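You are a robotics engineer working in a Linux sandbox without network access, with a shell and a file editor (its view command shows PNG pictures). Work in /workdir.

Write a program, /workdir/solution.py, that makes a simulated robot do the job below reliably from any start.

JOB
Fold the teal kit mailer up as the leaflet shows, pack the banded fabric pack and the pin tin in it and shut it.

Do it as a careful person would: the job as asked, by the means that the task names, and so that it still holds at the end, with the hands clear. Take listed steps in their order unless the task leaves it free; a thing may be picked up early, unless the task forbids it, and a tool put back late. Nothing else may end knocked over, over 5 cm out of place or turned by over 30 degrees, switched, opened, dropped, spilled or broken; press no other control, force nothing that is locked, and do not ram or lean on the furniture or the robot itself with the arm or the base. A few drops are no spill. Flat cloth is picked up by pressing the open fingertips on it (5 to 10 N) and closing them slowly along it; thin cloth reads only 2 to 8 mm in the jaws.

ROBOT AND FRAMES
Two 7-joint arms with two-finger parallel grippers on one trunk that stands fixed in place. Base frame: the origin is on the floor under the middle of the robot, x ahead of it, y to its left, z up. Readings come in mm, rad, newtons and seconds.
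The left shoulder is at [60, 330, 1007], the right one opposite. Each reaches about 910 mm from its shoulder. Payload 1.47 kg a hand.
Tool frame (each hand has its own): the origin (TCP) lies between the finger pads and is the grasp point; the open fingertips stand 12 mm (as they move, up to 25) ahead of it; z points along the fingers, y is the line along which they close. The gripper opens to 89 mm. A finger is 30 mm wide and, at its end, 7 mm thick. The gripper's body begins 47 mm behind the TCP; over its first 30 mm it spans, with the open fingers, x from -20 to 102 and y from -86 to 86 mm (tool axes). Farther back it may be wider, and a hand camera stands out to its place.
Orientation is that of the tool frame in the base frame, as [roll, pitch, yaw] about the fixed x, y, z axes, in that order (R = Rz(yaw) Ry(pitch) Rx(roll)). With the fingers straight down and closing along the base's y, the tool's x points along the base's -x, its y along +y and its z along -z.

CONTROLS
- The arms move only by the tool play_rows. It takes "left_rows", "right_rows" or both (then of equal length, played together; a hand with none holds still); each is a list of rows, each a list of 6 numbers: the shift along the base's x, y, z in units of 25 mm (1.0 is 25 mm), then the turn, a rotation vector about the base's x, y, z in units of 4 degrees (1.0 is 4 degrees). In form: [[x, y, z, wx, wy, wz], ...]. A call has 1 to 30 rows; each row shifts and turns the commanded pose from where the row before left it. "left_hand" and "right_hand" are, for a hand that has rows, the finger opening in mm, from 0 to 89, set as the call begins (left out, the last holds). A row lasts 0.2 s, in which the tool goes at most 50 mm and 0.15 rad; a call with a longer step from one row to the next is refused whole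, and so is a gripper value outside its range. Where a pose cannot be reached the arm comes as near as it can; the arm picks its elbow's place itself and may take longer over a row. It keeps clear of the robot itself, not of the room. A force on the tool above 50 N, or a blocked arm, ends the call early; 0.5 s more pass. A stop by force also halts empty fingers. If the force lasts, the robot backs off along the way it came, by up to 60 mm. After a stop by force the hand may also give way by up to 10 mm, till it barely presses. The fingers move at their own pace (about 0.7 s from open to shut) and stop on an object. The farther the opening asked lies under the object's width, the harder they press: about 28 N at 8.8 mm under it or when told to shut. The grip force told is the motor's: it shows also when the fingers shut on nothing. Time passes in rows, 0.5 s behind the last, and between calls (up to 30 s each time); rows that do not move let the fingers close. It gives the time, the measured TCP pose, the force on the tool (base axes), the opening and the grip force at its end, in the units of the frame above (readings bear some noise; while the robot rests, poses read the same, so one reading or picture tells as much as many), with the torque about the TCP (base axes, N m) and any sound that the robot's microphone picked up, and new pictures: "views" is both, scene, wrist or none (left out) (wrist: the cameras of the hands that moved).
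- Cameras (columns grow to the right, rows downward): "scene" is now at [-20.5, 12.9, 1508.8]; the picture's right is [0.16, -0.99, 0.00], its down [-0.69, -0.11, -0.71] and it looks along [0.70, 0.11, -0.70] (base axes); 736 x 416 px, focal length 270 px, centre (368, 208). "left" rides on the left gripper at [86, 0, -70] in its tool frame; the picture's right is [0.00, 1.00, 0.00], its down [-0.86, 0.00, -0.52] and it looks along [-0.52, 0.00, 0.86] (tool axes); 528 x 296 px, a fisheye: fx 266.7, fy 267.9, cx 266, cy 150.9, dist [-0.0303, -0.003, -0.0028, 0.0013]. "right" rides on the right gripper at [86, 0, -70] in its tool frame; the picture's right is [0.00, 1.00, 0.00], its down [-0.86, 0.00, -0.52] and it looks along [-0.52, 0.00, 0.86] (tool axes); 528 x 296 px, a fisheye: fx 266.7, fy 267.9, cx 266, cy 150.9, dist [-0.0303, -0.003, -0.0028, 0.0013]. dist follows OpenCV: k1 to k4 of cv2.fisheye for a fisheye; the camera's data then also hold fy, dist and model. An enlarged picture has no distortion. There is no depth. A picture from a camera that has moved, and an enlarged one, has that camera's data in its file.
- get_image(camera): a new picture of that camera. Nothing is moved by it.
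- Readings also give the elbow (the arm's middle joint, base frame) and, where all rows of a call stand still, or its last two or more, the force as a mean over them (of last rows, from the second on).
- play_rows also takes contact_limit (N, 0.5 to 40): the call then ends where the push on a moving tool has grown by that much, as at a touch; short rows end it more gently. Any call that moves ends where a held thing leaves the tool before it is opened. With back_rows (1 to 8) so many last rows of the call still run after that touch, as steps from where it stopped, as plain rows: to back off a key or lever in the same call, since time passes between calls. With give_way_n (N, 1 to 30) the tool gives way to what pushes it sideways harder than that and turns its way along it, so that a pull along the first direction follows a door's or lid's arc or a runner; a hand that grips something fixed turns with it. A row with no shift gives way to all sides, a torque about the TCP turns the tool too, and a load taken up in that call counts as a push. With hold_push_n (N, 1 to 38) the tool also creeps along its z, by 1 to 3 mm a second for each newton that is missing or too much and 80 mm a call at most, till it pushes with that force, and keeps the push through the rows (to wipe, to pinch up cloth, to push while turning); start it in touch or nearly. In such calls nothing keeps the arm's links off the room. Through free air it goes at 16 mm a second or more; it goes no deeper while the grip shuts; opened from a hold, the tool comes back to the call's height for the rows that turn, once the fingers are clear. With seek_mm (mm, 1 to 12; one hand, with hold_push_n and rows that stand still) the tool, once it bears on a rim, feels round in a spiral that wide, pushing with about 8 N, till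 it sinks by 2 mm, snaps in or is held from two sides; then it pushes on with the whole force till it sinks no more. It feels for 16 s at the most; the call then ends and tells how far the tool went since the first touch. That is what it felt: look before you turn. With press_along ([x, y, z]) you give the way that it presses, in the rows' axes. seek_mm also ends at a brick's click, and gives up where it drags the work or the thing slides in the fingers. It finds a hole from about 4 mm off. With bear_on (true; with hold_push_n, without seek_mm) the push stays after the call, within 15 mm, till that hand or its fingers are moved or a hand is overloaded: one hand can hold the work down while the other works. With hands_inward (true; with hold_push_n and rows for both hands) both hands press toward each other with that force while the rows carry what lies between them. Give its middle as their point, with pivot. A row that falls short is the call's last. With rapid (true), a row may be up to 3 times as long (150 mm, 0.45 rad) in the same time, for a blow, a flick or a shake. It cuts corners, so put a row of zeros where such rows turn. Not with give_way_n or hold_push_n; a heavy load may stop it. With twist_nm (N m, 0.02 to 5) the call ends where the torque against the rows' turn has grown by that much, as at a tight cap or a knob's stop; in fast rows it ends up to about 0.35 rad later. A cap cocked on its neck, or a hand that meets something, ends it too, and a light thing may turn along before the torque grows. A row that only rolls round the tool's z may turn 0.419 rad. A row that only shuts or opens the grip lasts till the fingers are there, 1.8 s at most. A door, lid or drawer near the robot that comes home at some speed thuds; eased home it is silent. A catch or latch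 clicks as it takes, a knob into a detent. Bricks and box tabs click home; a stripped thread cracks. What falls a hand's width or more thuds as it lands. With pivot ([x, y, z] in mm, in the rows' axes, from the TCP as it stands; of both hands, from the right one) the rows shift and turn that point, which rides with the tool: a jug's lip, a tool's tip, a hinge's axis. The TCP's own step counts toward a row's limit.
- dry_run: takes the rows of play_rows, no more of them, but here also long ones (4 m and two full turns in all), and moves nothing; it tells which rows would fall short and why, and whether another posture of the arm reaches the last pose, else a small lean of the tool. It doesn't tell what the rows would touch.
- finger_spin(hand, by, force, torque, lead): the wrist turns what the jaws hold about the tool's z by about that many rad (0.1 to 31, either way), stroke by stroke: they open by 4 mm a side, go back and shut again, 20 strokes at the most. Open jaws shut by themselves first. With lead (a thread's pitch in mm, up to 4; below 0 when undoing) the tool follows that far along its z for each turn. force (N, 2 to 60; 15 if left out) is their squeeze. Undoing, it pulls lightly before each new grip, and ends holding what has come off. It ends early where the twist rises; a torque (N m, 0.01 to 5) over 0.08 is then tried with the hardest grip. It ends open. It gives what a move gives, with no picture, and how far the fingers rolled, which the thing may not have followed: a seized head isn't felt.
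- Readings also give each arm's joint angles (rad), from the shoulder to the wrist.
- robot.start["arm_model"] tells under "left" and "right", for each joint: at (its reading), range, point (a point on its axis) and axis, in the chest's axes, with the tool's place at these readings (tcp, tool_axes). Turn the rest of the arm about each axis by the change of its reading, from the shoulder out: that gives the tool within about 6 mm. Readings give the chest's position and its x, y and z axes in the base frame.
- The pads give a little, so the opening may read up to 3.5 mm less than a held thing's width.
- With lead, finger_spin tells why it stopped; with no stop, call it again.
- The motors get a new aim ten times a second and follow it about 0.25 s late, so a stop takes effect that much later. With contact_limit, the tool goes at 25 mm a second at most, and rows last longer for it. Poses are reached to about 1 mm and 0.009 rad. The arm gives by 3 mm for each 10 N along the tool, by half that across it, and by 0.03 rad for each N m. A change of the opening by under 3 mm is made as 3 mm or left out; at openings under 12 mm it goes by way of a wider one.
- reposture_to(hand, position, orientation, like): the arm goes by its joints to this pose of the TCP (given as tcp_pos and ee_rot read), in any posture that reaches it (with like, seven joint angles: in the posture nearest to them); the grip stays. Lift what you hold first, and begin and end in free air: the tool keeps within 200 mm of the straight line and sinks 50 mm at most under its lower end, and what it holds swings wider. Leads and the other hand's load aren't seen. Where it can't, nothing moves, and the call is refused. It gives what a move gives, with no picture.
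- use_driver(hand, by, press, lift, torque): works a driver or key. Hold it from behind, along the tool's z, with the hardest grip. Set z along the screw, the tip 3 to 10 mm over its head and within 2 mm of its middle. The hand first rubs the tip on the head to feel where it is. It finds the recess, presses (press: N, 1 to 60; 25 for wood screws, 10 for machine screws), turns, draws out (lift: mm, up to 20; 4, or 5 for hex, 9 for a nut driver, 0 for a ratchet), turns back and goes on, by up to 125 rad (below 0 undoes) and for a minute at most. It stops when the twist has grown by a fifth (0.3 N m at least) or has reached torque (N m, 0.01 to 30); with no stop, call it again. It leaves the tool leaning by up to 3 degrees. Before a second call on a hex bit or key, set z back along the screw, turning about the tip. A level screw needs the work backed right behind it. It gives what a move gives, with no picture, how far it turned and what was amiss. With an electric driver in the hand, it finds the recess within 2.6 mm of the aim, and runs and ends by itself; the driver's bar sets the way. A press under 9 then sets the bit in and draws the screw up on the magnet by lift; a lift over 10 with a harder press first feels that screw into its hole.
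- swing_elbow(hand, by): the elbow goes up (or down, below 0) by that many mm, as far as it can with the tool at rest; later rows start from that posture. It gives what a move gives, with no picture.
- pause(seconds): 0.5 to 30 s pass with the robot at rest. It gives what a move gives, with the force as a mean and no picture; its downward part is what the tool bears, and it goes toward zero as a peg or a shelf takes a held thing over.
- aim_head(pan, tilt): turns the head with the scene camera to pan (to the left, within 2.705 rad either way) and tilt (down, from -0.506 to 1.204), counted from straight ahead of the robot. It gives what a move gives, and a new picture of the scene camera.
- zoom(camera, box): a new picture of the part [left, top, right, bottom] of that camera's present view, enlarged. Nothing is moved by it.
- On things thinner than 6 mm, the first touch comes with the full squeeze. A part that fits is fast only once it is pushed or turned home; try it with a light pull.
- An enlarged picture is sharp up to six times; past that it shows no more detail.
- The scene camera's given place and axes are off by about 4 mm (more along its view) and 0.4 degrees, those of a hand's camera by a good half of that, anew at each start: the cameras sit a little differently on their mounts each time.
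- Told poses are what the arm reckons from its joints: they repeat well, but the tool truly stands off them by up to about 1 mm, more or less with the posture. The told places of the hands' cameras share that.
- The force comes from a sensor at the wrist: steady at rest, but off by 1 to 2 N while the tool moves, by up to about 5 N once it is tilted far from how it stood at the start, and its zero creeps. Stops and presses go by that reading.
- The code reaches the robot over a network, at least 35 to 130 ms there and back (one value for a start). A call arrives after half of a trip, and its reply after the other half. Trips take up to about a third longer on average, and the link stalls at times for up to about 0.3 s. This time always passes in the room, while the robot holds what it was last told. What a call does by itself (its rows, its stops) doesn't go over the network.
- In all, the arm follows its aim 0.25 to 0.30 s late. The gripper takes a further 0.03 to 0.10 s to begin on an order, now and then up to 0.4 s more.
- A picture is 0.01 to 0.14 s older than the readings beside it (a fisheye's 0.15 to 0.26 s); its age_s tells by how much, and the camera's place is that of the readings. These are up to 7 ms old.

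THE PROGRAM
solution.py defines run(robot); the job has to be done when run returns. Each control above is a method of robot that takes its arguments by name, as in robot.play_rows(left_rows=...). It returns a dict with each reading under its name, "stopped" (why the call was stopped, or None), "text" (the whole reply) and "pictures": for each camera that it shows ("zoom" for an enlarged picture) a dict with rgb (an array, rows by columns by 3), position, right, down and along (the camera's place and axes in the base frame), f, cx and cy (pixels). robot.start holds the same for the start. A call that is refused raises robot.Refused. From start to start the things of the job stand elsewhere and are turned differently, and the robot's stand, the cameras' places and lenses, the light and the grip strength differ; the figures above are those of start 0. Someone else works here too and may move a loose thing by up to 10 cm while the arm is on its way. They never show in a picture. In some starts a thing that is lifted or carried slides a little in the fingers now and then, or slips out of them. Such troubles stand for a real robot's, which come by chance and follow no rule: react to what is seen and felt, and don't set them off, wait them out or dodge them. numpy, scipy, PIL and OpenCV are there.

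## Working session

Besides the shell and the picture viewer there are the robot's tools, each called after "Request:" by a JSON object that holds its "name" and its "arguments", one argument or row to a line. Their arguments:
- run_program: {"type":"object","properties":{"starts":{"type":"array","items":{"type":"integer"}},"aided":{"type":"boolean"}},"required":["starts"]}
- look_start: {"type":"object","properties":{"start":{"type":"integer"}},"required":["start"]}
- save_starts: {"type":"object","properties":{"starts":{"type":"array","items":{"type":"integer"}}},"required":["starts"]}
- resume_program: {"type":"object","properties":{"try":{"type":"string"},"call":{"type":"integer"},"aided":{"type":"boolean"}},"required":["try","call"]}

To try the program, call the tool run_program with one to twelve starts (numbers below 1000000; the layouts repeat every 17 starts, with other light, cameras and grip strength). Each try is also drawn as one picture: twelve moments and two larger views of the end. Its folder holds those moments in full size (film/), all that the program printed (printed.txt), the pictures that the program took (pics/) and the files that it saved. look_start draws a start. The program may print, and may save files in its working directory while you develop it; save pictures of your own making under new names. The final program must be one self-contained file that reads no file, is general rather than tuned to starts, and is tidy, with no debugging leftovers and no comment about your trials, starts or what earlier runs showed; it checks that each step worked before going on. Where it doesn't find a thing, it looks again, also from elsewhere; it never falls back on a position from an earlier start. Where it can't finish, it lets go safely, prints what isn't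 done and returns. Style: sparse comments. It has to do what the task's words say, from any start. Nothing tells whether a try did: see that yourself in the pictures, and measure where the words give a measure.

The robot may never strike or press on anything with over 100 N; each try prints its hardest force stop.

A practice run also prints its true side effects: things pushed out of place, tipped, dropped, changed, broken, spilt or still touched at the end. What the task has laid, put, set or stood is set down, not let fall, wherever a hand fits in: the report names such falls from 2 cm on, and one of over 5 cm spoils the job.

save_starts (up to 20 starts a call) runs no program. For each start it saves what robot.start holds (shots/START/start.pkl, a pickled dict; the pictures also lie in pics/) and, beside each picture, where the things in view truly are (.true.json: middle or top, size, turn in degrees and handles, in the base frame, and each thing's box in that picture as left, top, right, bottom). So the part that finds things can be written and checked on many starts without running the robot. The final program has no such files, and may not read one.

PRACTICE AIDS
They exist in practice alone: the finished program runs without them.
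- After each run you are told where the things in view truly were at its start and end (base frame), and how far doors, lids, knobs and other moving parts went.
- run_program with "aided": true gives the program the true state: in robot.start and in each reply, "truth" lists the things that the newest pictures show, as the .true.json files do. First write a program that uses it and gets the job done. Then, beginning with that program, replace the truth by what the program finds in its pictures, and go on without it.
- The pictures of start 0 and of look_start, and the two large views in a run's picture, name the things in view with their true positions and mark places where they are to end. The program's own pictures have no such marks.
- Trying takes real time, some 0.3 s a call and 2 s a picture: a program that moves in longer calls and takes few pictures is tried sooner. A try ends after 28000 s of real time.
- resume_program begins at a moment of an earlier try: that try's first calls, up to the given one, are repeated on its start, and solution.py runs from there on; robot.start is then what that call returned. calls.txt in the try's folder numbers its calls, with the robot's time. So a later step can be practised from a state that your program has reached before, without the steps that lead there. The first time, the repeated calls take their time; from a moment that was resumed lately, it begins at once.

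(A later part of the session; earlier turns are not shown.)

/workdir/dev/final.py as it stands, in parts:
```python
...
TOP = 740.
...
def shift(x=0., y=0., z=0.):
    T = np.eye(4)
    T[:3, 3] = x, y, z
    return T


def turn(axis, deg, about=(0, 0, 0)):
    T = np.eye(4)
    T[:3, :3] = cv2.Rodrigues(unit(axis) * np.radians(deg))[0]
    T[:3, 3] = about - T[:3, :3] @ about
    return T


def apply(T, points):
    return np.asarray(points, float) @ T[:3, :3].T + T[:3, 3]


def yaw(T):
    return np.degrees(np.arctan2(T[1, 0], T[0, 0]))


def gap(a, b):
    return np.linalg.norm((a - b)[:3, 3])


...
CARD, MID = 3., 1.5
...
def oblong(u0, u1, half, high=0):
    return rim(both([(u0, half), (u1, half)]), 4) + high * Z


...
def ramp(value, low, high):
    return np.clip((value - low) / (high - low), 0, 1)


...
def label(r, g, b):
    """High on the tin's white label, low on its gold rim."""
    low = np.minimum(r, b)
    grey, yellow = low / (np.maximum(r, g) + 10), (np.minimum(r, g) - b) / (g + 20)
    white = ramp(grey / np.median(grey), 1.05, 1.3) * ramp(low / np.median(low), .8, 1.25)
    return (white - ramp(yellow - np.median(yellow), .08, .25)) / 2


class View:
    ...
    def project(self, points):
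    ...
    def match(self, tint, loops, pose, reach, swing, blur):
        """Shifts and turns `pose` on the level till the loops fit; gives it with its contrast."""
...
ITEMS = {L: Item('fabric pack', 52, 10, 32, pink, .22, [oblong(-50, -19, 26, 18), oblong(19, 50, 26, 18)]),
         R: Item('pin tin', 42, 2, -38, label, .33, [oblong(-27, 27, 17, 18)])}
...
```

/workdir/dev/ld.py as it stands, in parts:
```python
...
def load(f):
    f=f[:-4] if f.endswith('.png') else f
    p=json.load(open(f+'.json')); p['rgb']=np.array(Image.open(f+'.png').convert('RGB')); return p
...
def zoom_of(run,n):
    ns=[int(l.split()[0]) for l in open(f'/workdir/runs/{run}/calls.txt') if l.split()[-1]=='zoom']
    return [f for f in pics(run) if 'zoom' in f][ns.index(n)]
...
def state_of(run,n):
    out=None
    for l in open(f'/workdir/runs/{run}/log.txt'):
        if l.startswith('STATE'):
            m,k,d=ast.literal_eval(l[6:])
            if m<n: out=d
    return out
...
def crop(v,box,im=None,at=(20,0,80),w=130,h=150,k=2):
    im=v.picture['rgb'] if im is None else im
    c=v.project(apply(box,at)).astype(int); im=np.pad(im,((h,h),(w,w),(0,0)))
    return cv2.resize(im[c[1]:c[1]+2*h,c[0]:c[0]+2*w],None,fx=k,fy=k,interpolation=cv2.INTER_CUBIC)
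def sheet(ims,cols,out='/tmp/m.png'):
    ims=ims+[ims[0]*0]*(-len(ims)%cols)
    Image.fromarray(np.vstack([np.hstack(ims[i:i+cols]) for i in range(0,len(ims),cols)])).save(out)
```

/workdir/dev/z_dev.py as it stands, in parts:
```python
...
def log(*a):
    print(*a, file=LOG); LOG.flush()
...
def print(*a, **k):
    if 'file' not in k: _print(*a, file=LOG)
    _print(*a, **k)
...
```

```bash
cd /workdir; sed -n 260,490p dev/e_job.py; cat dev/build.sh dev/ld.py dev/z_dev.py
```

```text
            self.go(hand, [backed(start, 130), backed(start, 50)], grip=0)
            self.go(hand, start, step=20)
            self.go(hand, [box @ ear_push(hand, end, a) for a in span(first, 161, 9)], step=12, rest=8)
            self.go(hand, [box @ ear_push(hand, end, a) for a in span(161, 110, 15)], step=12)
            self.go(hand, shift(0, SIDE[hand] * 30, 90) @ self.aim[hand], step=20)
            self.folds[name] = 85
        self.leave(hand)
        self.leave(OTHER[hand], 40, roll=90)
        self.locate('front', 'back', *ears)
        check(min(self.folds[name] for name in ears) > 70, f'the {hand} ears do not stay in')

    def lift_side(self, hand):
        """Catches a side's edge from below, where it overhangs the table, and bends it up."""
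        box, holder, near = self.home, OTHER[hand], shift(self.edge + 8, 0, TOP)
        self.park(hand, -100)
        hold = self.hold_front(holder, 88)
        self.go(holder, near @ front_grip(holder, 88), step=15)
        start, out = near @ roll_push(hand, -5), shift(y=SIDE[hand] * 50)
        self.go(hand, [shift(z=120) @ out @ start, out @ start], grip=0)
        self.go(hand, start, step=20)
        self.go(hand, [near @ roll_push(hand, a) for a in span(-5, 20, 6)], step=15)
        self.move({holder: hold, hand: box @ roll_push(hand, 20)}, step=15)
        self.go(hand, [box @ roll_push(hand, a) for a in (*span(20, 92, 7), *span(92, 34, 12))], step=15)
        self.leave(hand, roll=-100)
        self.leave(holder, 40, roll=90)
        self.folds[hand + ' outer'] = 44
        self.locate(hand + ' outer')
        check(self.folds[hand + ' outer'] > 34, f'the {hand} wall does not stay up')

    def roll_side(self, hand):
        box, holder, creases = self.home, OTHER[hand], [f'{hand} {name}' for name in ('outer', 'top', 'inner')]
        self.park(hand)
        self.hold_front(holder, 88)
        if hand == L:
            way_out = self.get_behind(box)
            self.go(L, [box @ back_push(a) for a in span(68, 93, 5)], step=8, rest=2)
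            self.go(L, way_out, step=20)
            self.leave(L, back=0)
        self.park(hand, -100)
        if creases[1] in self.folds:
            start = box @ curl_push(hand, 34)
            self.go(hand, [shift(z=80) @ backed(start, 70), backed(start, 70)], grip=54)
            self.go(hand, [box @ curl_push(hand, a) for a in (34, *span(34, 90, 6))], step=10, may_stop=True)
        else:
            self.go(hand, backed(box @ roll_push(hand, 30), 70), grip=0)
            self.go(hand, [box @ roll_push(hand, a) for a in (30, *span(30, 92, 7))], step=15)
            self.go(hand, box @ roll_push(hand, 92, 54), grip=54, step=10)
            self.go(hand, [box @ roll_push(hand, a, 54) for a in span(92, 180, 8)], step=10)
        self.folds.update(zip(creases, (42, 40, 60)))
        for fold, opening in ((205, 52), (225, 47), (240, 40), (250, 31)):
            self.go(hand, box @ roll_push(hand, fold, opening), grip=opening, step=4, may_stop=True)
        clicks = self.clicks
        self.go(hand, box @ roll_push(hand, 270, 10), grip=0, step=3, rest=4, may_stop=True)
        check(7 < self.width(hand) < 13, f'the {hand} wall does not roll over')
        self.press(hand, 32, rest=12, may_stop=True)
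        self.grip(hand, 24)
        self.ease({hand: 75 * Z})
        top = box @ sided(tool(vec(0, 84, HIGH + CARD), -Z, -X, tip(0) * Z), hand)
        self.go(hand, shift(z=18) @ top, grip=0, rest=3)
        for newtons in (25, 33, 37):
            self.go(hand, shift(z=4) @ top, step=7)
            self.press(hand, newtons, rest=9)
            self.ease({hand: 20 * Z})
            if self.clicks - clicks > 1:
                break
        self.leave(hand, roll=-90)
        self.leave(holder, 40, roll=90)
        locked = {**self.folds, **dict.fromkeys((*creases, 'front', 'back'), 90)}
        if self.clicks - clicks < 2:
            self.locate()
            check(self.looks_like(locked), f'the tabs of the {hand} wall do not click home')
        self.folds = locked

    def packed(self, item):
        floor = self.locate() @ shift(z=CARD)
        return self.view.match(item.tint, item.loops, floor, 55, 90, 4)[1] > item.contrast

    def pack(self, hand):
        item, s = ITEMS[hand], SIDE[hand]
        if self.retrying and self.packed(item):
            return
        grip = self.pick(hand)
        box = self.locate()

        def inside(u, high):
            return box @ shift(u, item.place, CARD + high) @ turn(X, 10 * s, (0, -s * item.width / 2, 0)) @ grip

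        self.go(hand, shift(z=25) @ self.aim[hand], step=25)
        self.go(hand, [box @ shift(-10, s * 270, 25) @ turn(Z, s * 50) @ grip,
                       box @ shift(-12, s * 190, 95) @ turn(Z, s * 35) @ grip,
                       box @ shift(-12, item.place, 95) @ grip, inside(-10, 78)], step=30)
        # The pack is nearly as long as the box: nudging the lid with it lines the two up.
        self.go(hand, [inside(item.depth + 2, 76), inside(item.depth, 70)], step=6)
        if not self.go(hand, inside(item.depth, 14), step=5, contact_limit=6, may_stop=True):
            self.go(hand, inside(item.depth, -3), step=2, contact_limit=3, may_stop=True)
        check(self.width(hand) > item.width - 4.5, f'the {item.name} slipped out')
        check((self.aim[hand] - inside(0, 25))[2, 3] < 0, f'the {item.name} does not go in')
        del self.carrying[hand]
        self.grip(hand, item.width + 7)
        self.go(hand, shift(*box[:3, :3] @ vec(-8, -s * 10, 60)) @ self.aim[hand], step=15)
        self.go(hand, shift(-25, 0, 60) @ self.aim[hand])
        self.leave(hand, back=30, roll=-90)
        check(self.packed(item), f'the {item.name} is not seen in the box')

    def hold_tuck(self, hand, box, fold=0):
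        hold = box @ tuck_grip(hand, fold)
        self.park(hand, 90)
        self.go(hand, [shift(z=110) @ box @ tuck_grip(hand), shift(z=fold) @ backed(hold, 65), backed(hold, 65)], grip=55)
        self.go(hand, hold, step=20)
        self.pinch(hand, 'tuck flap')
        self.go(hand, shift(z=-1.5) @ hold, rest=1)

    def fold_wing(self, hand):
        name = hand + ' wing'
        self.park(hand)
        box = self.locate()
        self.hold_tuck(OTHER[hand], box)
        start = box @ wing_push(hand, -18)
        self.go(hand, [backed(start, 130), backed(start, 50)], grip=0)
        self.go(hand, start, step=20)
        self.go(hand, [box @ wing_push(hand, a) for a in span(-18, 168, 9)], step=12, rest=3)
        self.wait(8)
        self.go(hand, [box @ wing_push(hand, a) for a in span(168, 72, 12)], step=12)
        self.leave(hand, back=100)
        self.leave(OTHER[hand], 55, roll=90)
        self.confirm({name: 95}, f'the {name} does not stay folded')

    def hold_rim(self, box):
        self.park(R)
        self.hold_down(R, box @ sided(against(vec(-8, 83, HIGH + CARD), Z, vec(0, -.9, -1), X), R))

    def fold_tuck(self):
        box = self.locate('tuck')
        first = np.clip(self.folds['tuck'], 0, 55) if self.retrying else 0
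        self.hold_tuck(L, box, first)
        self.hold_rim(box)
        self.go(L, [box @ shift(z=-2) @ tuck_grip(L, a) for a in span(first, 106, 5)], step=15, rest=3)
        self.go(L, [box @ shift(z=-1) @ tuck_grip(L, a) for a in span(106, 54, 8)], step=25)
        self.grip(L, 26)
        # Up and forward again, or the elbow ends behind the shoulder.
        away = backed(self.aim[L], 72)
        self.go(L, [away, shift(z=60) @ away, shift(z=130) @ box @ tuck_grip(L)], may_stop=True)
        self.leave(L, back=0, roll=90)
        self.leave(R)
        self.confirm({'tuck': 50}, 'the tuck flap does not stay folded')

    def steer_lid(self, box):
        """Swings the lid down between open jaws that bend the tuck flap in behind the front wall."""
        self.hold_rim(box)
        start = box @ lid_push(-6, 22, 10, 85)
        self.go(L, [shift(0, 60, 100) @ start, shift(z=70) @ start], grip=85)
        self.go(L, start, step=20)
        self.go(L, [box @ lid_push(a, 24, 10 + a / 4, 85) for a in span(-6, 35, 5)] + [box @ lid_push(50, 20, 20)], step=12)
        self.grip(L, 54)
        path = ([flap_push(np.interp(a, [60, 100, 114], [50, 52, 56]), a) for a in span(56, 114, 5)]
                + [flap_push(a, 114) for a in span(56, 69, 2)])
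        self.go(L, [box @ pose for pose in path], step=6)
        self.go(L, [box @ lid_push(69 + 3 * k, 52 - 32 * k, 25 * k - 15) for k in span(0, 1, .15)], step=6, may_stop=True)
        self.go(L, [box @ lid_push(a, 20, 6) for a in span(72, 92, 2)], step=5, rest=2, may_stop=True)

    def shut_lid(self):
        self.park(L, 90)
        box = self.locate()
        if self.retrying and 68 < self.folds.get('lid', 0) < 95:
            self.hold_down(L, box @ lid_push(self.folds['lid'], 16, 0, 0))
            self.ease({L: 50 * Z})
        else:
            self.steer_lid(box)
        self.leave(L)
        self.leave(R)
        self.folds.update(lid=90, tuck=90)
        self.locate('lid')
        check(self.folds['lid'] > 86, 'the lid does not stay shut')
        check(self.looks_like(self.folds), 'the flaps do not go in')

    def let_go(self):
        for hand in SIDE:
            with suppress(Trouble):
                if hand in self.carrying and self.width(hand) > ITEMS[hand].width - 4.5:
                    self.set_aside(hand)
                self.carrying.pop(hand, None)
                self.leave(hand, min(89, self.width(hand) + 16))

    def fetch(self):
        """Brings the mailer home by its front wall if it has strayed."""
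        if self.folds.get('front', 0) < 60 or 'tuck' in self.folds:
            return
        if gap(self.locate(), self.home) > 25 or abs(yaw(self.box)) > 8:
            hand = L if yaw(self.box) > 0 else R
            self.hold_front(hand, self.folds['front'])
            self.leave(hand, 40)

    def attempt(self, step, *args):
        for self.retrying in (False, True, True, True):
            try:
                if self.retrying:
                    self.fetch()
                step(*args)
                return True
            except Trouble as trouble:
                print('Trouble:', trouble)
                self.let_go()
        return False


def run(robot):
    job = Job(robot)
    plan = [('find the table', job.calibrate),
            ('move the fabric pack aside', job.set_aside, L),
            ('move the pin tin aside', job.set_aside, R),
            ('slide the blank to the edge', job.slide_blank),
            ('fold the front wall up', job.fold_front),
            ('fold the back wall up', job.raise_back),
            ('crease the back wall', job.crease_back),
            ('fold the right ears in', job.fold_ears, R),
            ('fold the left ears in', job.fold_ears, L),
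            ('fold the left wall up', job.lift_side, L),
            ('roll the left wall over', job.roll_side, L),
            ('fold the right wall up', job.lift_side, R),
            ('roll the right wall over', job.roll_side, R),
            ('pack the fabric pack', job.pack, L),
            ('pack the pin tin', job.pack, R),
            ('fold the left wing', job.fold_wing, L),
            ('fold the right wing', job.fold_wing, R),
            ('fold the tuck flap', job.fold_tuck),
            ('shut the lid', job.shut_lid)]
    for i, (_, *step) in enumerate(plan):
        if not job.attempt(*step):
            print('Not done:', ', '.join(name for name, *_ in plan[i:]))
            return
    print('The mailer is folded, packed and shut.')
#!/bin/bash
# build.sh final | build.sh [extra dev lines]
cd /workdir/dev
cat a_motion.py b_blank.py c_vision.py d_poses.py e_job.py > final.py
if [ "$1" == final ]; then cp final.py ../solution.py; else { cat final.py z_dev.py; echo "$1"; } > ../solution.py; fi
python3 -m py_compile ../solution.py && rm -rf ../__pycache__
from final import *
import json,pickle,glob
from PIL import Image
np.set_printoptions(precision=1, suppress=True, linewidth=220)
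def load(f):
    f=f[:-4] if f.endswith('.png') else f
    p=json.load(open(f+'.json')); p['rgb']=np.array(Image.open(f+'.png').convert('RGB')); return p
def pics(run): return sorted(glob.glob(f'/workdir/runs/{run}/pics/*.png'))
def truth(f): return {t['name']:t for t in json.load(open(f[:-4]+'.true.json'))['things']}
def draw(v,loops,im=None,col=(255,0,0)):
    im=v.picture['rgb'].copy() if im is None else im
    for l in loops: cv2.polylines(im,[np.round(v.project(l)*16).astype(np.int32)],True,col,1,cv2.LINE_AA,4)
    return im
def calib(run):
    fs=[f for f in pics(run) if 'zoom' in f][:2]
    tips,sights=[],[]
    for f,(hand,s) in zip(fs,SIDE.items()):
        v=View(load(f)); eye=v.eye; spot=vec(490,130*s,TOP+60)
        pose=tool(spot, vec(0, -s, -1), s * np.cross(vec(0, -s, -1), spot - eye), tip(0) * Z)
        face = 4.5 * np.sign(apply(inv(pose), eye)[1])
        finger = apply(pose, [(x, face, z) for z, x, _ in oblong(-12, tip(0), 15) if z > -12])
        error, fit = v.match(dark, [finger], np.eye(4), 22, 0, 3)
        calib.info=getattr(calib,'info','')+f'{error[:2,3]} {fit:.2f} '
        tips.append(finger.mean(0)); sights.append(unit(apply(error, tips[-1]) - eye))
    def moved(p):
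        return shift(*p[:3] * 5) @ turn(X, p[3] * .4, eye) @ turn(Y, p[4] * .4, eye) @ turn(Z, p[5] * .4, eye)
    p=least_squares(lambda p: np.r_[p, np.cross(sights, apply(inv(moved(p)), tips) - eye).ravel() / .4], np.zeros(6)).x
    calib.info+=f'p {p}'
    return moved(p)
def zoom_of(run,n):
    ns=[int(l.split()[0]) for l in open(f'/workdir/runs/{run}/calls.txt') if l.split()[-1]=='zoom']
    return [f for f in pics(run) if 'zoom' in f][ns.index(n)]
def fitbox(v,box,folds,creases):
    folds=dict(folds)
    box, fit = v.match(teal, v.faces(box, folds), box, 120, 30, 8)
    loose = [name for wall in ('front', 'back') if folds.get(wall, 90) != 90 for name in carried(wall)]
    sure = [name for name in PANELS if name not in loose + carried('lid') * ('back' in folds)]
    box, f2 = v.match(teal, v.faces(box, folds, sure), box, 6, 2, 2)
    for name in creases: folds[name] = v.angle(box, folds, name)
    print(box[:2,3],round(yaw(box),1),round(fit,3),round(f2,3),{n:int(folds[n]) for n in creases})
    return box,folds
import ast
def state_of(run,n):
    out=None
    for l in open(f'/workdir/runs/{run}/log.txt'):
        if l.startswith('STATE'):
            m,k,d=ast.literal_eval(l[6:])
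            if m<n: out=d
    return out
def case(run,n,**more):
    d=state_of(run,n); v=View(load(zoom_of(run,n)),np.array(d['correction']))
    l=[l for l in open(f'/workdir/runs/{run}/log.txt') if f'> #{n} box' in l][0]
    x,y=map(float,l.split('[')[1].split(']')[0].split()); a=float(l.split(']')[1].split()[0])
    return v,shift(x,y,TOP)@turn(Z,a),{**d['folds'],**{k.replace('_',' '):x for k,x in more.items()}}
def crop(v,box,im=None,at=(20,0,80),w=130,h=150,k=2):
    im=v.picture['rgb'] if im is None else im
    c=v.project(apply(box,at)).astype(int); im=np.pad(im,((h,h),(w,w),(0,0)))
    return cv2.resize(im[c[1]:c[1]+2*h,c[0]:c[0]+2*w],None,fx=k,fy=k,interpolation=cv2.INTER_CUBIC)
def sheet(ims,cols,out='/tmp/m.png'):
    ims=ims+[ims[0]*0]*(-len(ims)%cols)
    Image.fromarray(np.vstack([np.hstack(ims[i:i+cols]) for i in range(0,len(ims),cols)])).save(out)


# ---- dev only
import time, traceback
np.set_printoptions(precision=1, suppress=True, linewidth=220)
TR = {}
def short(n):
    n = n.replace('teal kit mailer', '').strip() or 'base'
    for a, b in (('wall top', 'top'), (' wall', ''), ('lid wing', 'wing'), ('tuck flap', 'tuck'), ('banded fabric ', ''), ('pin ', '')): n = n.replace(a, b)
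    return n
def abbr(n):
    w = n.split(); return ''.join(k[0] for k in w[:-1]) + w[-1][:3]
LOG = open('log.txt', 'w')
def log(*a):
    print(*a, file=LOG); LOG.flush()
_print = print
def print(*a, **k):
    if 'file' not in k: _print(*a, file=LOG)
    _print(*a, **k)
_call = Rig.call
def call(s, name, **a):
    s.n = getattr(s, 'n', 0) + 1
    q0 = {h: np.array(s.now[h + '_joint angles']) for h in SIDE}; p0 = {h: s.pose(h)[:3, 3].round() for h in SIDE}
    r = _call(s, name, **a)
    if r.get('truth'):
        s.seen = {short(t['name']): t for t in r['truth']}; TR.update(s.seen)
    if name in ('get_image', 'zoom', 'dry_run'): return r
    hs = [h for h in SIDE if h + '_rows' in a or a.get('hand') == h]
    ex = [l for l in r['text'].split('\n') if not l.startswith(('left_', 'right_', 'time', 'chest', 'head pan', 'left joints', 'right joints', 'taken'))]
    ex = [e for e in ex if "changed by as much" not in e and "still press" not in e]
    who = [f.name for f in traceback.extract_stack() if f.name not in ('call', 'move', 'go', 'attempt', 'run', '<module>', 'wrapped')][-2:]
    if name == 'reposture_to':
        dq = np.array(r[a['hand'] + '_joint angles']) - q0[a['hand']]
        if abs(dq[:6]).max() > .8: ex.append(f"dq {dq} from {p0[a['hand']]}")
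    log(f"#{s.n} t{r['time']:.0f} {'.'.join(who)} " + ' '.join(f"{h[0]} p{s.pose(h)[:3,3].round()} F{s.force(h).round()} w{s.width(h)}" + (f" q{np.array(s.now[h + '_joint angles'])} e{np.array(s.now[h + '_elbow']).round()}" if JOINTS else '') for h in hs), ('  !! ' + ' | '.join(ex)[:200]) if ex else '')
    return r
Rig.call = call
def true_box():
    m = TR['base']
    return shift(*m['centre'][:2], 740) @ turn(Z, m['yaw'] + 90)
def state(s):
    return ' '.join(f"{abbr(n)}={round(t['now'])}" for n, t in sorted(getattr(s, 'seen', {}).items()) if 'now' in t and abs(t['now']) > 1.5)
_match = View.match
def match(s, tint, loops, pose, reach, swing, blur):
    t = time.process_time(); r = _match(s, tint, loops, pose, reach, swing, blur)
    log(f'   = match {tint.__name__} reach {reach} -> {r[0][:3, 3]} yaw {yaw(r[0]):.1f} fit {r[1]:.3f} ({time.process_time() - t:.1f}s)')
    return r
View.match = match
_locate = Job.locate
def locate(s, *creases):
    b = _locate(s, *creases)
    est = ' '.join(f'{abbr(n)}={s.folds[n]}' for n in creases)
    err = f'err {(b - true_box())[:2, 3]} {yaw(b @ inv(true_box())):.1f}' if 'base' in TR else ''
    log(f'   > #{s.n} box {b[:2, 3]} {yaw(b):.1f} {err} est {est} | {state(s)}')
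    return b
Job.locate = locate
_find = Job.find_item
def find_item(s, hand, *a, **k):
    p = _find(s, hand, *a, **k); t = TR.get('pack' if hand == L else 'tin')
    log(f'   > #{s.n} {ITEMS[hand].name} {p[:2, 3]} {yaw(p):.1f}', f"err {p[:2, 3] - t['centre'][:2]} {(yaw(p) - t['yaw'] + 90) % 180 - 90:.1f}" if t else '')
    return p
Job.find_item = find_item
from PIL import Image
def peek(s, name=None, half=160, cam=None, at=(0, 0, 40)):
    pic = s.call('get_image', camera=cam)['pictures'][cam] if cam else s.look(apply(s.box, at), half).picture
    if name: Image.fromarray(pic['rgb']).save(name + '.png')
    b = TR['base']; log(f"   > #{s.n} {name or ''} true {b['centre']} {b['yaw'] + 90} tilt {b['tilt']} | {state(s)}")
Job.peek = peek
def full(s, name='', pts=((-56, 20, 40), (56, 20, 50), (0, 84, 64)), half=25):
    seen = {}
    for p in pts:
        s.look(apply(s.box, p), half); seen.update(s.seen)
    s.seen = seen; b = TR.get('base', {})
    log(f"   > #{s.n} {name} {b.get('centre')} {b.get('yaw', 0) + 90} | " + ' '.join(f"{abbr(n)}={t['now']:.1f}" for n, t in sorted(seen.items()) if 'now' in t))
Job.full = full
def restore(s, d):
    s.correction, s.edge, s.box, s.folds = np.array(d['correction']), d['edge'], np.array(d['box']), d['folds']
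    s.home = shift(np.clip(480, s.edge + 60, s.edge + 80), 0, TOP)
    s.wide = View(s.call('get_image', camera='scene')['pictures']['scene'], s.correction)
    return s
_attempt = Job.attempt
def attempt(s, step, *args):
    global START
    if START:
        if (step.__name__, *args) != START[0]: return True
        restore(s, START[1]); START = None
    log(f'== #{getattr(s, "n", 0)} {step.__name__} {args}')
    if hasattr(s, 'edge'):
        log('STATE', (getattr(s, 'n', 0), (step.__name__, *args), dict(correction=s.correction.round(5).tolist(), edge=float(s.edge), box=getattr(s, 'box', s.home).round(4).tolist(), folds={k: int(v) for k, v in s.folds.items()})))
    if STOP in (step.__name__, (step.__name__, *args)): raise Stop
    return _attempt(s, step, *args)
Job.attempt = attempt
class Stop(Exception): pass
STOP, START, JOINTS = None, None, False
_run = run
def run(robot):
    try: _run(robot)
    except Stop: pass
```

```bash
cd /workdir; ls runs | tail -30; grep -n "== \|label\|pin tin\|Trouble" runs/060_start102/log.txt | cut -c1-200 | head -70; cat dev/t_pink.py dev/t_light.py dev/t_items.py
```

```text
050_start2
051_start2
052_start14
052_start2
052_start3
052_start7
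053_start14
054_start14
055_start21
055_start3
056_start17
056_start18
056_start22
056_start23
056_start25
056_start26
056_start27
056_start28
056_start29
056_start30
056_start32
056_start33
060_start102
060_start109
060_start113
060_start138
060_start143
060_start146
060_start156
060_start157
1:== #0 calibrate ()
10:== #9 set_aside ('left',)
31:== #25 set_aside ('right',)
35:   = match label reach 250 -> [ 686.9 -250.   740. ] yaw 70.8 fit 0.286 (0.8s)
36:   = match label reach 6 -> [ 686.9 -250.5  740. ] yaw 70.8 fit 0.311 (0.0s)
37:   > #29 pin tin [ 686.9 -250.5] -109.2 err [-0.1 -0.5] -0.2
38:   > #29 pin tin [ 686.9 -250.5] -109.2 err [-0.1 -0.5] -0.2
40:   = match label reach 6 -> [ 687.4 -250.   740. ] yaw -109.2 fit 0.332 (0.0s)
41:   > #31 pin tin [ 687.4 -250. ] -109.2 err [0.4 0. ] -0.2
52:== #41 slide_blank ()
83:== #62 fold_front ()
110:== #83 raise_back ()
150:== #117 crease_back ()
176:== #137 fold_ears ('right',)
209:== #164 fold_ears ('left',)
242:== #191 lift_side ('left',)
271:== #214 roll_side ('left',)
315:== #254 lift_side ('right',)
344:== #277 roll_side ('right',)
381:== #310 pack ('left',)
414:== #333 pack ('right',)
418:   = match label reach 250 -> [ 528.4 -454.4  740. ] yaw 29.3 fit 0.201 (0.7s)
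419:   = match label reach 6 -> [ 528.4 -453.9  740. ] yaw 29.3 fit 0.169 (0.0s)
420:Trouble: the pin tin has been moved
437:   = match label reach 55 -> [549.   31.9 743. ] yaw -89.6 fit 0.092 (0.1s)
440:   = match label reach 250 -> [ 528.4 -454.4  740. ] yaw 29.3 fit 0.202 (0.7s)
441:   = match label reach 6 -> [ 528.4 -453.9  740. ] yaw 29.3 fit 0.167 (0.0s)
442:Trouble: the pin tin has been moved
459:   = match label reach 55 -> [549.   32.2 743. ] yaw -89.6 fit 0.090 (0.1s)
462:   = match label reach 250 -> [ 528.4 -454.4  740. ] yaw 29.3 fit 0.202 (0.8s)
463:   = match label reach 6 -> [ 528.4 -453.9  740. ] yaw 29.3 fit 0.169 (0.0s)
464:Trouble: the pin tin has been moved
481:   = match label reach 55 -> [549.  32. 743.] yaw -89.6 fit 0.091 (0.1s)
484:   = match label reach 250 -> [ 528.4 -454.4  740. ] yaw 29.3 fit 0.201 (0.7s)
485:   = match label reach 6 -> [ 528.4 -453.9  740. ] yaw 29.3 fit 0.167 (0.0s)
486:Trouble: the pin tin has been moved
497:Not done: pack the pin tin, fold the left wing, fold the right wing, fold the tuck flap, shut the lid
from ld import *
import re,sys
def old(r, g, b): return ramp((np.minimum(r, b) - g) / (np.maximum(r, g) + 20), -.12, .12)
it=ITEMS[L]; out={k:[] for k in ('find0','false0','find1','false1','in','absent')}
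for run in sorted(glob.glob('/workdir/runs/056_*'))+sorted(glob.glob('/workdir/runs/052_*')):
    run=run.split('/')[-1]; lines=open(f'/workdir/runs/{run}/log.txt').read().split('\n')
    seen=set(); finds=[]
    for l in lines:
        m=re.match(r'\s+> #(\d+) fabric pack',l)
        if m and int(m[1]) not in seen: seen.add(int(m[1])); finds.append(int(m[1]))
    if len(finds)<4: continue
    for j,n in enumerate((finds[0]-1,finds[2]-1)):
        try: f=zoom_of(run,n)
        except ValueError: f=zoom_of(run,n+1)
        v=View(load(f),np.array(state_of(run,finds[0])['correction']))
        row=[];fr=[]
        for tint in (old,pink):
            p,fit=v.match(tint,it.loops,shift(580,330,TOP),250,90,5); row.append(fit)
            im=v.picture['rgb'].copy(); poly=np.int32(v.project(apply(p,oblong(-62,62,40,9))))
            cv2.fillPoly(im,[poly],np.median(im[poly[:,1].clip(0,im.shape[0]-1),poly[:,0].clip(0,im.shape[1]-1)],0).tolist())
            fr.append(View({**v.picture,'rgb':im},np.array(state_of(run,finds[0])['correction'])).match(tint,it.loops,shift(580,330,TOP),250,90,5)[1])
        out[f'find{j}'].append(row); out[f'false{j}'].append(fr)
    boxes=[int(m[1]) for l in lines for m in [re.match(r'\s+> #(\d+) box',l)] if m]
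    for key,n in (('absent',[b for b in boxes if b>finds[3]][0]),('in',[b for b in boxes if b>finds[3]][1])):
        v,box,_=case(run,n); out[key].append([v.match(t,it.loops,box@shift(z=CARD),55,90,4)[1] for t in (old,pink)])
for k,v in out.items(): v=np.array(v); print(k,len(v),'old %.2f..%.2f'%(v[:,0].min(),v[:,0].max()),'new %.2f..%.2f'%(v[:,1].min(),v[:,1].max()))
from final import *
import json,pickle,sys
for k in map(int,sys.argv[1:]):
    st=pickle.load(open(f'/workdir/shots/{k}/start.pkl','rb')); v=View(st['pictures']['scene'])
    tr={t['name']:t for t in json.load(open(f'/workdir/shots/{k}/pics/000_scene.true.json'))['things']}
    out=f'{k:3d} L{k%17:2d} '
    for hand,n in ((L,'banded fabric pack'),(R,'pin tin')):
        it=ITEMS[hand]; t=tr.get(n)
        out+=f"{v.match(it.tint,it.loops,shift(*t['centre'][:2],TOP)@turn(Z,t['yaw']),15,4,3)[1]:.2f} " if t else '  -  '
    t=tr.get('teal kit mailer')
    if t:
        b=shift(*t['centre'][:2],TOP)@turn(Z,t['yaw']+90)
        px=v.sample(v.picture['rgb'].astype(np.float32),apply(b,oblong(-30,30,50))[None])[0]
        out+=f"teal {np.median(teal(*px.T)):.2f} rgb {np.median(px,0).astype(int)}"
    print(out)
from final import *
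import json,pickle
np.set_printoptions(precision=1, suppress=True, linewidth=220)
for k in range(17):
    st=pickle.load(open(f'/workdir/shots/{k}/start.pkl','rb')); v=View(st['pictures']['scene'])
    tr={t['name']:t for t in json.load(open(f'/workdir/shots/{k}/pics/000_scene.true.json'))['things']}
    out=f'{k:2d} '
    for hand,n in ((L,'banded fabric pack'),(R,'pin tin')):
        it=ITEMS[hand]
        p,fit=v.match(it.tint,it.loops,shift(580,330*SIDE[hand],TOP),250,90,5)
        t=tr.get(n)
        out+=f"| {fit:.2f} "+(f"err {p[:2,3]-t['centre'][:2]} {(yaw(p)-t['yaw']+90)%180-90:.0f} " if t else 'unseen')
    print(out)
```

```bash
cd /workdir/dev; sed -n 414,421p ../runs/060_start102/log.txt | cut -c1-200; cat > /tmp/a.py <<'E'
import sys; sys.path.insert(0,'/workdir/dev')
from ld import *
run='060_start102'
ns=[int(l.split()[0]) for l in open(f'/workdir/runs/{run}/calls.txt') if l.split()[-1]=='zoom']
print([n for n in ns if 333<n<345])
c=np.array(state_of(run,335)['correction'])
ims=[]
for n in [n for n in ns if 333<n<340][:2]:
    v=View(load(zoom_of(run,n)),c)
    ims.append(v.picture['rgb']); t=label(*v.planes); ims.append(np.dstack([np.uint8((t+.5)*255)]*3))
sheet(ims,2)
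E
python3 /tmp/a.py
```

```text
== #333 pack ('right',)
STATE (333, ('pack', 'right'), {'correction': [[0.99998, 0.0056, 3e-05, -0.078], [-0.0056, 0.99998, 0.00416, -10.27621], [-0.0, -0.00416, 0.99999, 0.06209], [0.0, 0.0, 0.0, 1.0]], 'edge': 447.0, 'box'
#334 t746 pick.park r p[ 400. -360.  980.] F[ 0. -1.  0.] w0.0 
#335 t748 find_item.stand_off r p[ 339. -470. 1000.] F[-0. -0.  0.] w0.0 
   = match label reach 250 -> [ 528.4 -454.4  740. ] yaw 29.3 fit 0.201 (0.7s)
   = match label reach 6 -> [ 528.4 -453.9  740. ] yaw 29.3 fit 0.169 (0.0s)
Trouble: the pin tin has been moved
#338 t751 leave.grip l p[400. 360. 980.] F[0. 0. 1.] w75.3 
[336, 337]
```

View /tmp/m.png

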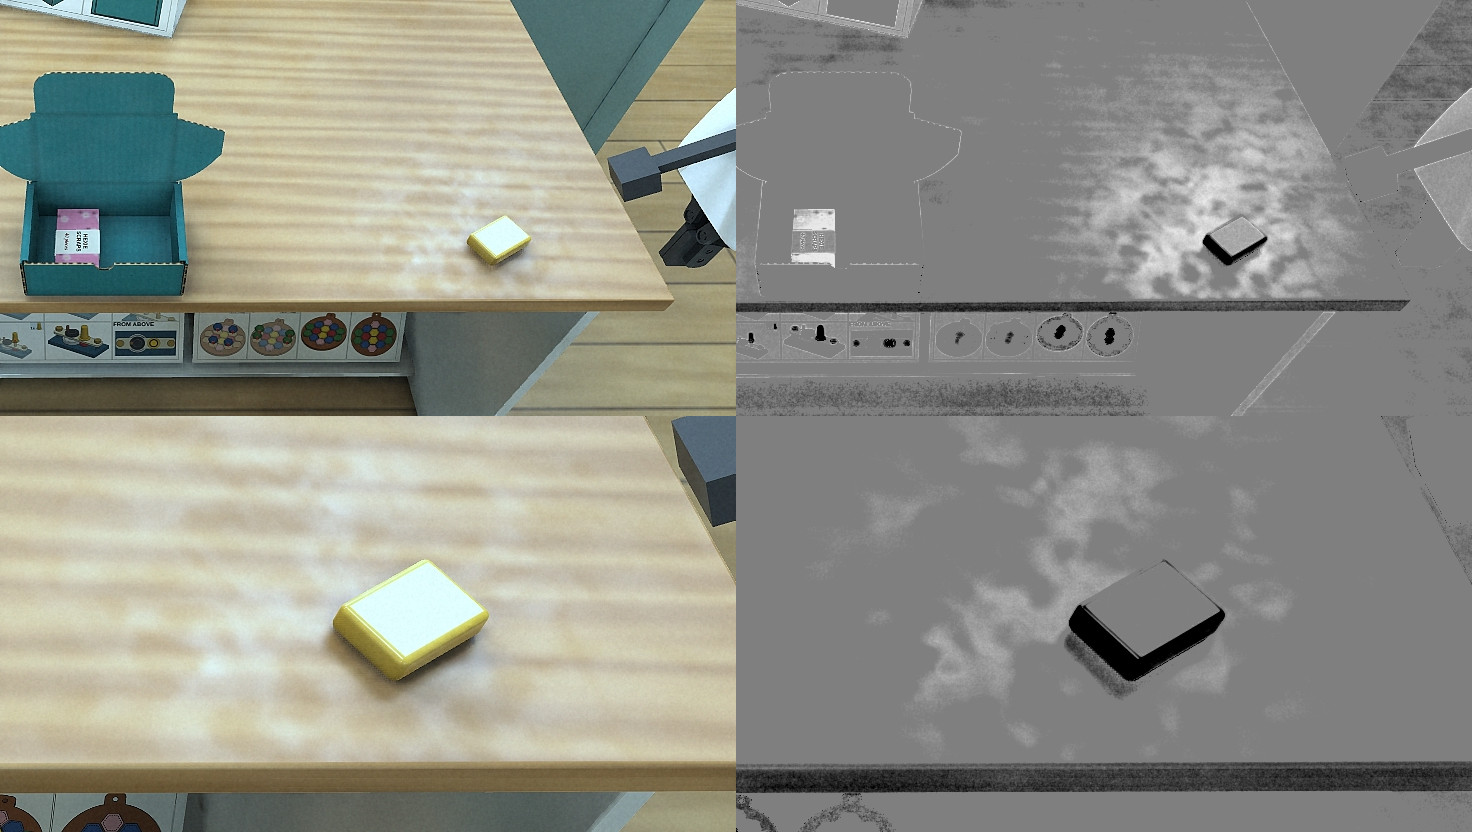

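```bash
cd /workdir/dev; cat > t_tin_data.py <<'E'
from ld import *
import re,os
cases=[]
for run in sorted(glob.glob('/workdir/runs/0[456]*')):
    run=run.split('/')[-1]
    if run[:3] not in ('049','052','056','060','057','058','059') or not os.path.exists(f'/workdir/runs/{run}/log.txt'): continue
    lines=open(f'/workdir/runs/{run}/log.txt').read().split('\n')
    zs=[int(l.split()[0]) for l in open(f'/workdir/runs/{run}/calls.txt') if l.split()[-1]=='zoom']
    seen=set(); wide=False
    for i,l in enumerate(lines):
        if 'match label reach 250' in l: wide=True
        m=re.match(r'\s+> #(\d+) pin tin \[(.*?)\] (\S+) err \[(.*?)\] (\S+)',l)
        if m and int(m[1]) not in seen:
            n=int(m[1]); seen.add(n)
            p=np.array(m[2].split(),float)-np.array(m[4].split(),float); a=float(m[3])-float(m[5])
            d=state_of(run,n)
            if d is None or n not in zs: continue
            c=np.array(d['correction']); T=shift(*p,TOP)@turn(Z,a)
            cases.append(('close',run,zoom_of(run,n),c,T))
            if wide and n-1 in zs: cases.append(('wide',run,zoom_of(run,n-1),c,T))
            wide=False
    # in box
    last=None; instep=False
    for i,l in enumerate(lines):
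        if l.startswith('=='): instep="pack ('right'" in l; got=[]
        m=re.match(r'\s+> #(\d+) box \[(.*?)\] (\S+)',l)
        if instep and m:
            n=int(m[1]); c=np.array(state_of(run,n)['correction']); B=shift(*np.array(m[2].split(),float),TOP+CARD)@turn(Z,float(m[3]))
            nx=[k for k in lines[i+1:i+2] if 'match label reach 55' in k]
            if n in zs:
                fit=float(nx[0].split('fit')[1].split()[0]) if nx else None
                cases.append(('in' if fit and fit>.33 else 'absent',run,zoom_of(run,n),c,B))
run='060_start102'; c=np.array(state_of(run,335)['correction']); T=shift(526,-470,TOP)@turn(Z,-60)
cases+= [('wide',run,zoom_of(run,336),c,T),('close',run,zoom_of(run,337),c,T)]
pickle.dump(cases,open('/tmp/tin.pkl','wb'))
from collections import Counter
print(Counter(k[0] for k in cases))
ims=[]
for kind,run,f,c,T in cases:
    if kind=='wide':
        v=View(load(f),c); im=crop(v,T,at=(0,0,18),w=45,h=35,k=1.6).copy(); cv2.putText(im,run.replace('start',''),(2,10),0,.35,(0,0,0)); ims.append(im)
sheet(ims,10)
E
python3 t_tin_data.py
```

```text
Counter({'close': 157, 'wide': 79, 'absent': 46, 'in': 23})
```

View /tmp/m.png

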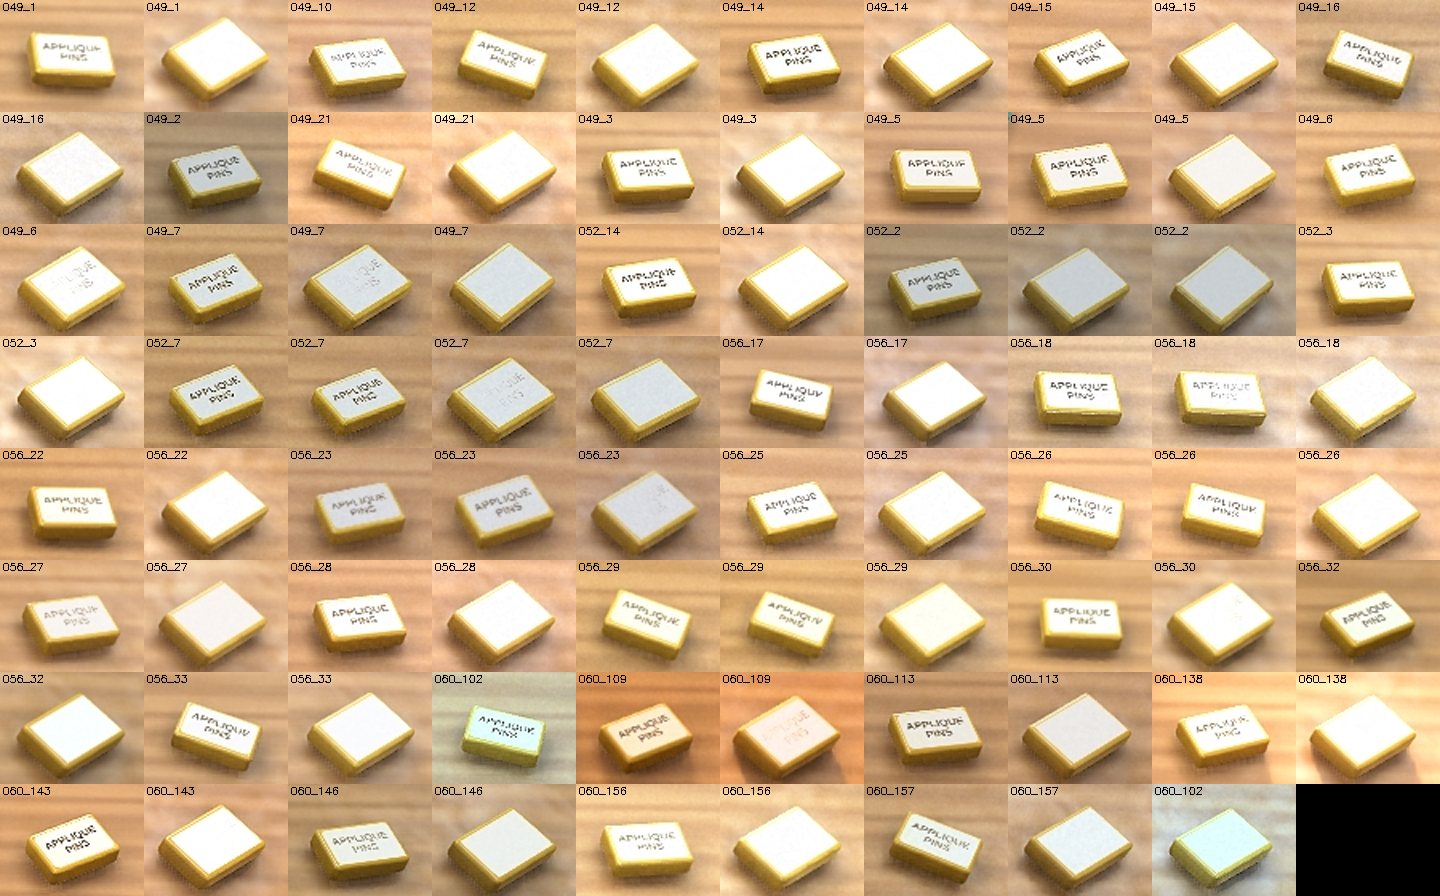

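```bash
cd /workdir/dev; cat > t_tin.py <<'E'
from ld import *
import sys
cases=pickle.load(open('/tmp/tin.pkl','rb')); it=ITEMS[R]
def A(r,g,b): return label(r,g,b)
def B(r,g,b):
    low=np.minimum(r,b); return ramp(np.log((low+10)/np.median(low+10)),-.7,.45)
def C(r,g,b):
    low=np.minimum(r,b); grey=low/(np.maximum(r,g)+10)
    return ramp(grey/np.median(grey),.55,1.35)
def D(r,g,b):
    low=np.minimum(r,b); yellow=(np.minimum(r,g)-b)/(g+20)
    return (ramp(low/np.median(low),1.0,1.4)-ramp(yellow-np.median(yellow),.03,.22))/2
def E(r,g,b):
    low=np.minimum(r,b); yellow=(np.minimum(r,g)-b)/(g+20)
    return (ramp(low/np.median(low),.9,1.35)*ramp(np.median(yellow)-yellow,-.06,.06)-ramp(yellow-np.median(yellow),.03,.22))/2
def F(r,g,b):
    yellow=(np.minimum(r,g)-b)/(g+20)
    return -ramp(yellow-np.median(yellow),-.1,.25)
def paint(v,c,T):
    im=v.picture['rgb'].copy(); poly=cv2.convexHull(np.int32(v.project(apply(T,np.r_[oblong(-38,38,28,0),oblong(-38,38,28,20)]))))[:,0]
    m=np.zeros(im.shape[:2],np.uint8); cv2.fillPoly(m,[poly],1)
    return View({**v.picture,'rgb':cv2.inpaint(im,m,3,cv2.INPAINT_TELEA)},c)
def test(tint,blur=5):
    out={k:[] for k in ('wide','wfalse','close','cfalse','in','absent')}; bad=[]; errs=[]
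    for kind,run,f,c,T in cases:
        v=View(load(f),c)
        if kind in ('in','absent'):
            out[kind].append((v.match(tint,it.loops,T,55,90,4)[1],run)); continue
        args=(shift(580,-330,TOP),250,90,blur) if kind=='wide' else (T,6,6,2)
        p,fit=v.match(tint,it.loops,*args)
        e=(gap(p,T),abs((yaw(p)-yaw(T)+90)%180-90))
        if e[0]>3 or e[1]>3: bad.append((kind,run,round(e[0],1),round(e[1],1),round(float(fit),2)))
        if kind=='close': errs.append(e)
        out[kind].append((fit,run))
        if kind=='close' or len(out['wide'])%2: out[kind[0]+'false'].append((paint(v,c,T).match(tint,it.loops,*args)[1],run))
    print(tint.__name__,'blur',blur,'bad',bad,'close err',np.round(np.max(errs,0),1))
    for k,v in out.items(): v=sorted(v); print(f'  {k:7s}',' '.join(f'{x:.2f}({r[1:3]}_{r[9:]})' for x,r in (v[:3] if k in('wide','close','in') else v[:-4:-1])),'median %.2f'%v[len(v)//2][0],flush=True)
if __name__=='__main__':
    for n in sys.argv[1:]: test(globals()[n])
E
(timeout 560 python3 t_tin.py A B C > /tmp/o1.txt 2>&1 &  timeout 560 python3 t_tin.py D E F > /tmp/o2.txt 2>&1; wait); cat /tmp/o1.txt /tmp/o2.txt | cut -c1-600
```

```text
A blur 5 bad [('close', '049_start1', np.float64(4.1), np.float64(0.0), 0.7), ('wide', '049_start1', np.float64(3.9), np.float64(0.3), 0.43), ('close', '049_start1', np.float64(4.1), np.float64(0.0), 0.72), ('close', '049_start1', np.float64(4.7), np.float64(0.0), 0.6), ('close', '049_start1', np.float64(4.7), np.float64(0.0), 0.61), ('wide', '049_start12', np.float64(3.4), np.float64(0.1), 0.36), ('close', '049_start14', np.float64(3.5), np.float64(0.0), 0.66), ('close', '049_start14', np.float64(3.5), np.float64(0.0), 0.68), ('wide', '049_start15', np.float64(3.0), np.float64(1.3), 0.47), ('
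  wide    0.20(60_102) 0.29(60_102) 0.34(60_156) median 0.42
  wfalse  0.15(56_18) 0.14(49_7) 0.14(60_109) median 0.08
  close   0.21(60_102) 0.31(60_102) 0.33(60_102) median 0.63
  cfalse  0.05(60_146) 0.04(60_146) 0.03(60_138) median 0.01
  in      0.49(56_29) 0.49(60_109) 0.49(56_32) median 0.53
  absent  0.26(56_18) 0.24(60_156) 0.22(52_2) median 0.15
B blur 5 bad [('close', '049_start1', np.float64(4.1), np.float64(0.0), 0.49), ('wide', '049_start1', np.float64(3.1), np.float64(1.1), 0.27), ('close', '049_start1', np.float64(4.1), np.float64(0.0), 0.5), ('close', '049_start1', np.float64(5.0), np.float64(0.0), 0.39), ('close', '049_start1', np.float64(5.0), np.float64(0.0), 0.39), ('wide', '049_start10', np.float64(6.1), np.float64(0.1), 0.29), ('wide', '049_start12', np.float64(3.9), np.float64(0.7), 0.28), ('wide', '049_start12', np.float64(5.2), np.float64(0.1), 0.27), ('close', '049_start14', np.float64(3.5), np.float64(0.0), 0.46), ('
  wide    0.23(56_18) 0.23(52_2) 0.23(49_5) median 0.28
  wfalse  0.26(56_18) 0.24(49_7) 0.23(52_7) median 0.19
  close   0.33(60_102) 0.35(49_7) 0.36(49_7) median 0.44
  cfalse  0.09(60_156) 0.09(49_10) 0.09(49_10) median 0.03
  in      0.50(56_29) 0.52(56_30) 0.52(56_23) median 0.56
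  absent  0.38(56_22) 0.36(60_156) 0.36(56_18) median 0.32
C blur 5 bad [('close', '049_start1', np.float64(4.1), np.float64(0.0), 0.62), ('wide', '049_start1', np.float64(3.9), np.float64(0.3), 0.35), ('close', '049_start1', np.float64(4.1), np.float64(0.0), 0.63), ('close', '049_start1', np.float64(5.0), np.float64(0.0), 0.52), ('close', '049_start1', np.float64(4.7), np.float64(0.0), 0.53), ('wide', '049_start10', np.float64(3.2), np.float64(0.9), 0.37), ('wide', '049_start12', np.float64(3.8), np.float64(0.1), 0.31), ('close', '049_start14', np.float64(3.5), np.float64(0.0), 0.58), ('close', '049_start14', np.float64(3.5), np.float64(0.0), 0.59), 
  wide    0.20(60_102) 0.25(60_102) 0.29(52_2) median 0.35
  wfalse  0.33(60_109) 0.32(56_32) 0.32(60_146) median 0.30
  close   0.29(60_102) 0.35(60_102) 0.37(60_102) median 0.55
  cfalse  0.05(60_156) 0.05(56_26) 0.04(56_26) median 0.02
  in      0.38(56_32) 0.39(56_29) 0.40(56_22) median 0.46
  absent  0.41(52_2) 0.41(52_2) 0.40(52_2) median 0.34
D blur 5 bad [('close', '049_start1', np.float64(4.1), np.float64(0.0), 0.73), ('wide', '049_start1', np.float64(3.9), np.float64(0.3), 0.42), ('close', '049_start1', np.float64(4.1), np.float64(0.0), 0.74), ('close', '049_start1', np.float64(4.7), np.float64(0.0), 0.61), ('close', '049_start1', np.float64(4.7), np.float64(0.0), 0.61), ('wide', '049_start10', np.float64(3.9), np.float64(0.9), 0.4), ('wide', '049_start12', np.float64(3.8), np.float64(0.8), 0.39), ('close', '049_start14', np.float64(3.5), np.float64(0.0), 0.68), ('close', '049_start14', np.float64(3.5), np.float64(0.0), 0.68), (
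  wide    0.29(56_18) 0.36(56_22) 0.36(52_2) median 0.39
  wfalse  0.21(49_21) 0.20(56_28) 0.20(60_157) median 0.14
  close   0.42(60_138) 0.43(60_138) 0.46(60_138) median 0.64
  cfalse  0.06(56_22) 0.05(56_22) 0.05(49_5) median 0.03
  in      0.52(60_156) 0.53(52_14) 0.54(56_22) median 0.55
  absent  0.27(56_18) 0.27(52_2) 0.27(60_156) median 0.22
E blur 5 bad [('close', '049_start1', np.float64(4.1), np.float64(0.0), 0.75), ('wide', '049_start1', np.float64(4.3), np.float64(0.4), 0.48), ('close', '049_start1', np.float64(4.1), np.float64(0.0), 0.77), ('close', '049_start1', np.float64(4.7), np.float64(0.0), 0.66), ('wide', '049_start1', np.float64(3.6), np.float64(0.6), 0.44), ('close', '049_start1', np.float64(4.7), np.float64(0.0), 0.67), ('close', '049_start14', np.float64(3.5), np.float64(0.0), 0.72), ('close', '049_start14', np.float64(3.5), np.float64(0.0), 0.72), ('wide', '049_start15', np.float64(3.1), np.float64(0.6), 0.54), (
  wide    0.36(60_156) 0.36(56_28) 0.37(60_113) median 0.47
  wfalse  0.15(60_146) 0.15(49_21) 0.15(56_17) median 0.11
  close   0.43(60_138) 0.44(60_138) 0.50(60_138) median 0.70
  cfalse  0.07(60_146) 0.07(60_146) 0.06(60_138) median 0.03
  in      0.54(56_28) 0.54(52_3) 0.54(52_14) median 0.55
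  absent  0.25(56_18) 0.24(60_156) 0.24(52_2) median 0.18
F blur 5 bad [('close', '049_start1', np.float64(4.1), np.float64(0.0), 0.71), ('wide', '049_start1', np.float64(4.0), np.float64(0.3), 0.43), ('close', '049_start1', np.float64(4.1), np.float64(0.0), 0.72), ('close', '049_start1', np.float64(4.7), np.float64(0.0), 0.61), ('wide', '049_start1', np.float64(3.6), np.float64(0.6), 0.4), ('close', '049_start1', np.float64(4.7), np.float64(0.0), 0.61), ('wide', '049_start10', np.float64(3.2), np.float64(0.9), 0.47), ('close', '049_start14', np.float64(3.5), np.float64(0.0), 0.67), ('wide', '049_start14', np.float64(3.3), np.float64(0.1), 0.47), ('c
  wide    0.33(60_138) 0.33(60_156) 0.34(56_28) median 0.43
  wfalse  0.25(60_102) 0.19(56_18) 0.19(56_17) median 0.16
  close   0.41(60_138) 0.42(60_138) 0.47(60_138) median 0.64
  cfalse  0.04(56_26) 0.04(56_26) 0.04(60_102) median 0.02
  in      0.09(52_14) 0.10(56_32) 0.11(56_27) median 0.24
  absent  0.14(49_21) 0.14(60_102) 0.14(60_102) median 0.13
```

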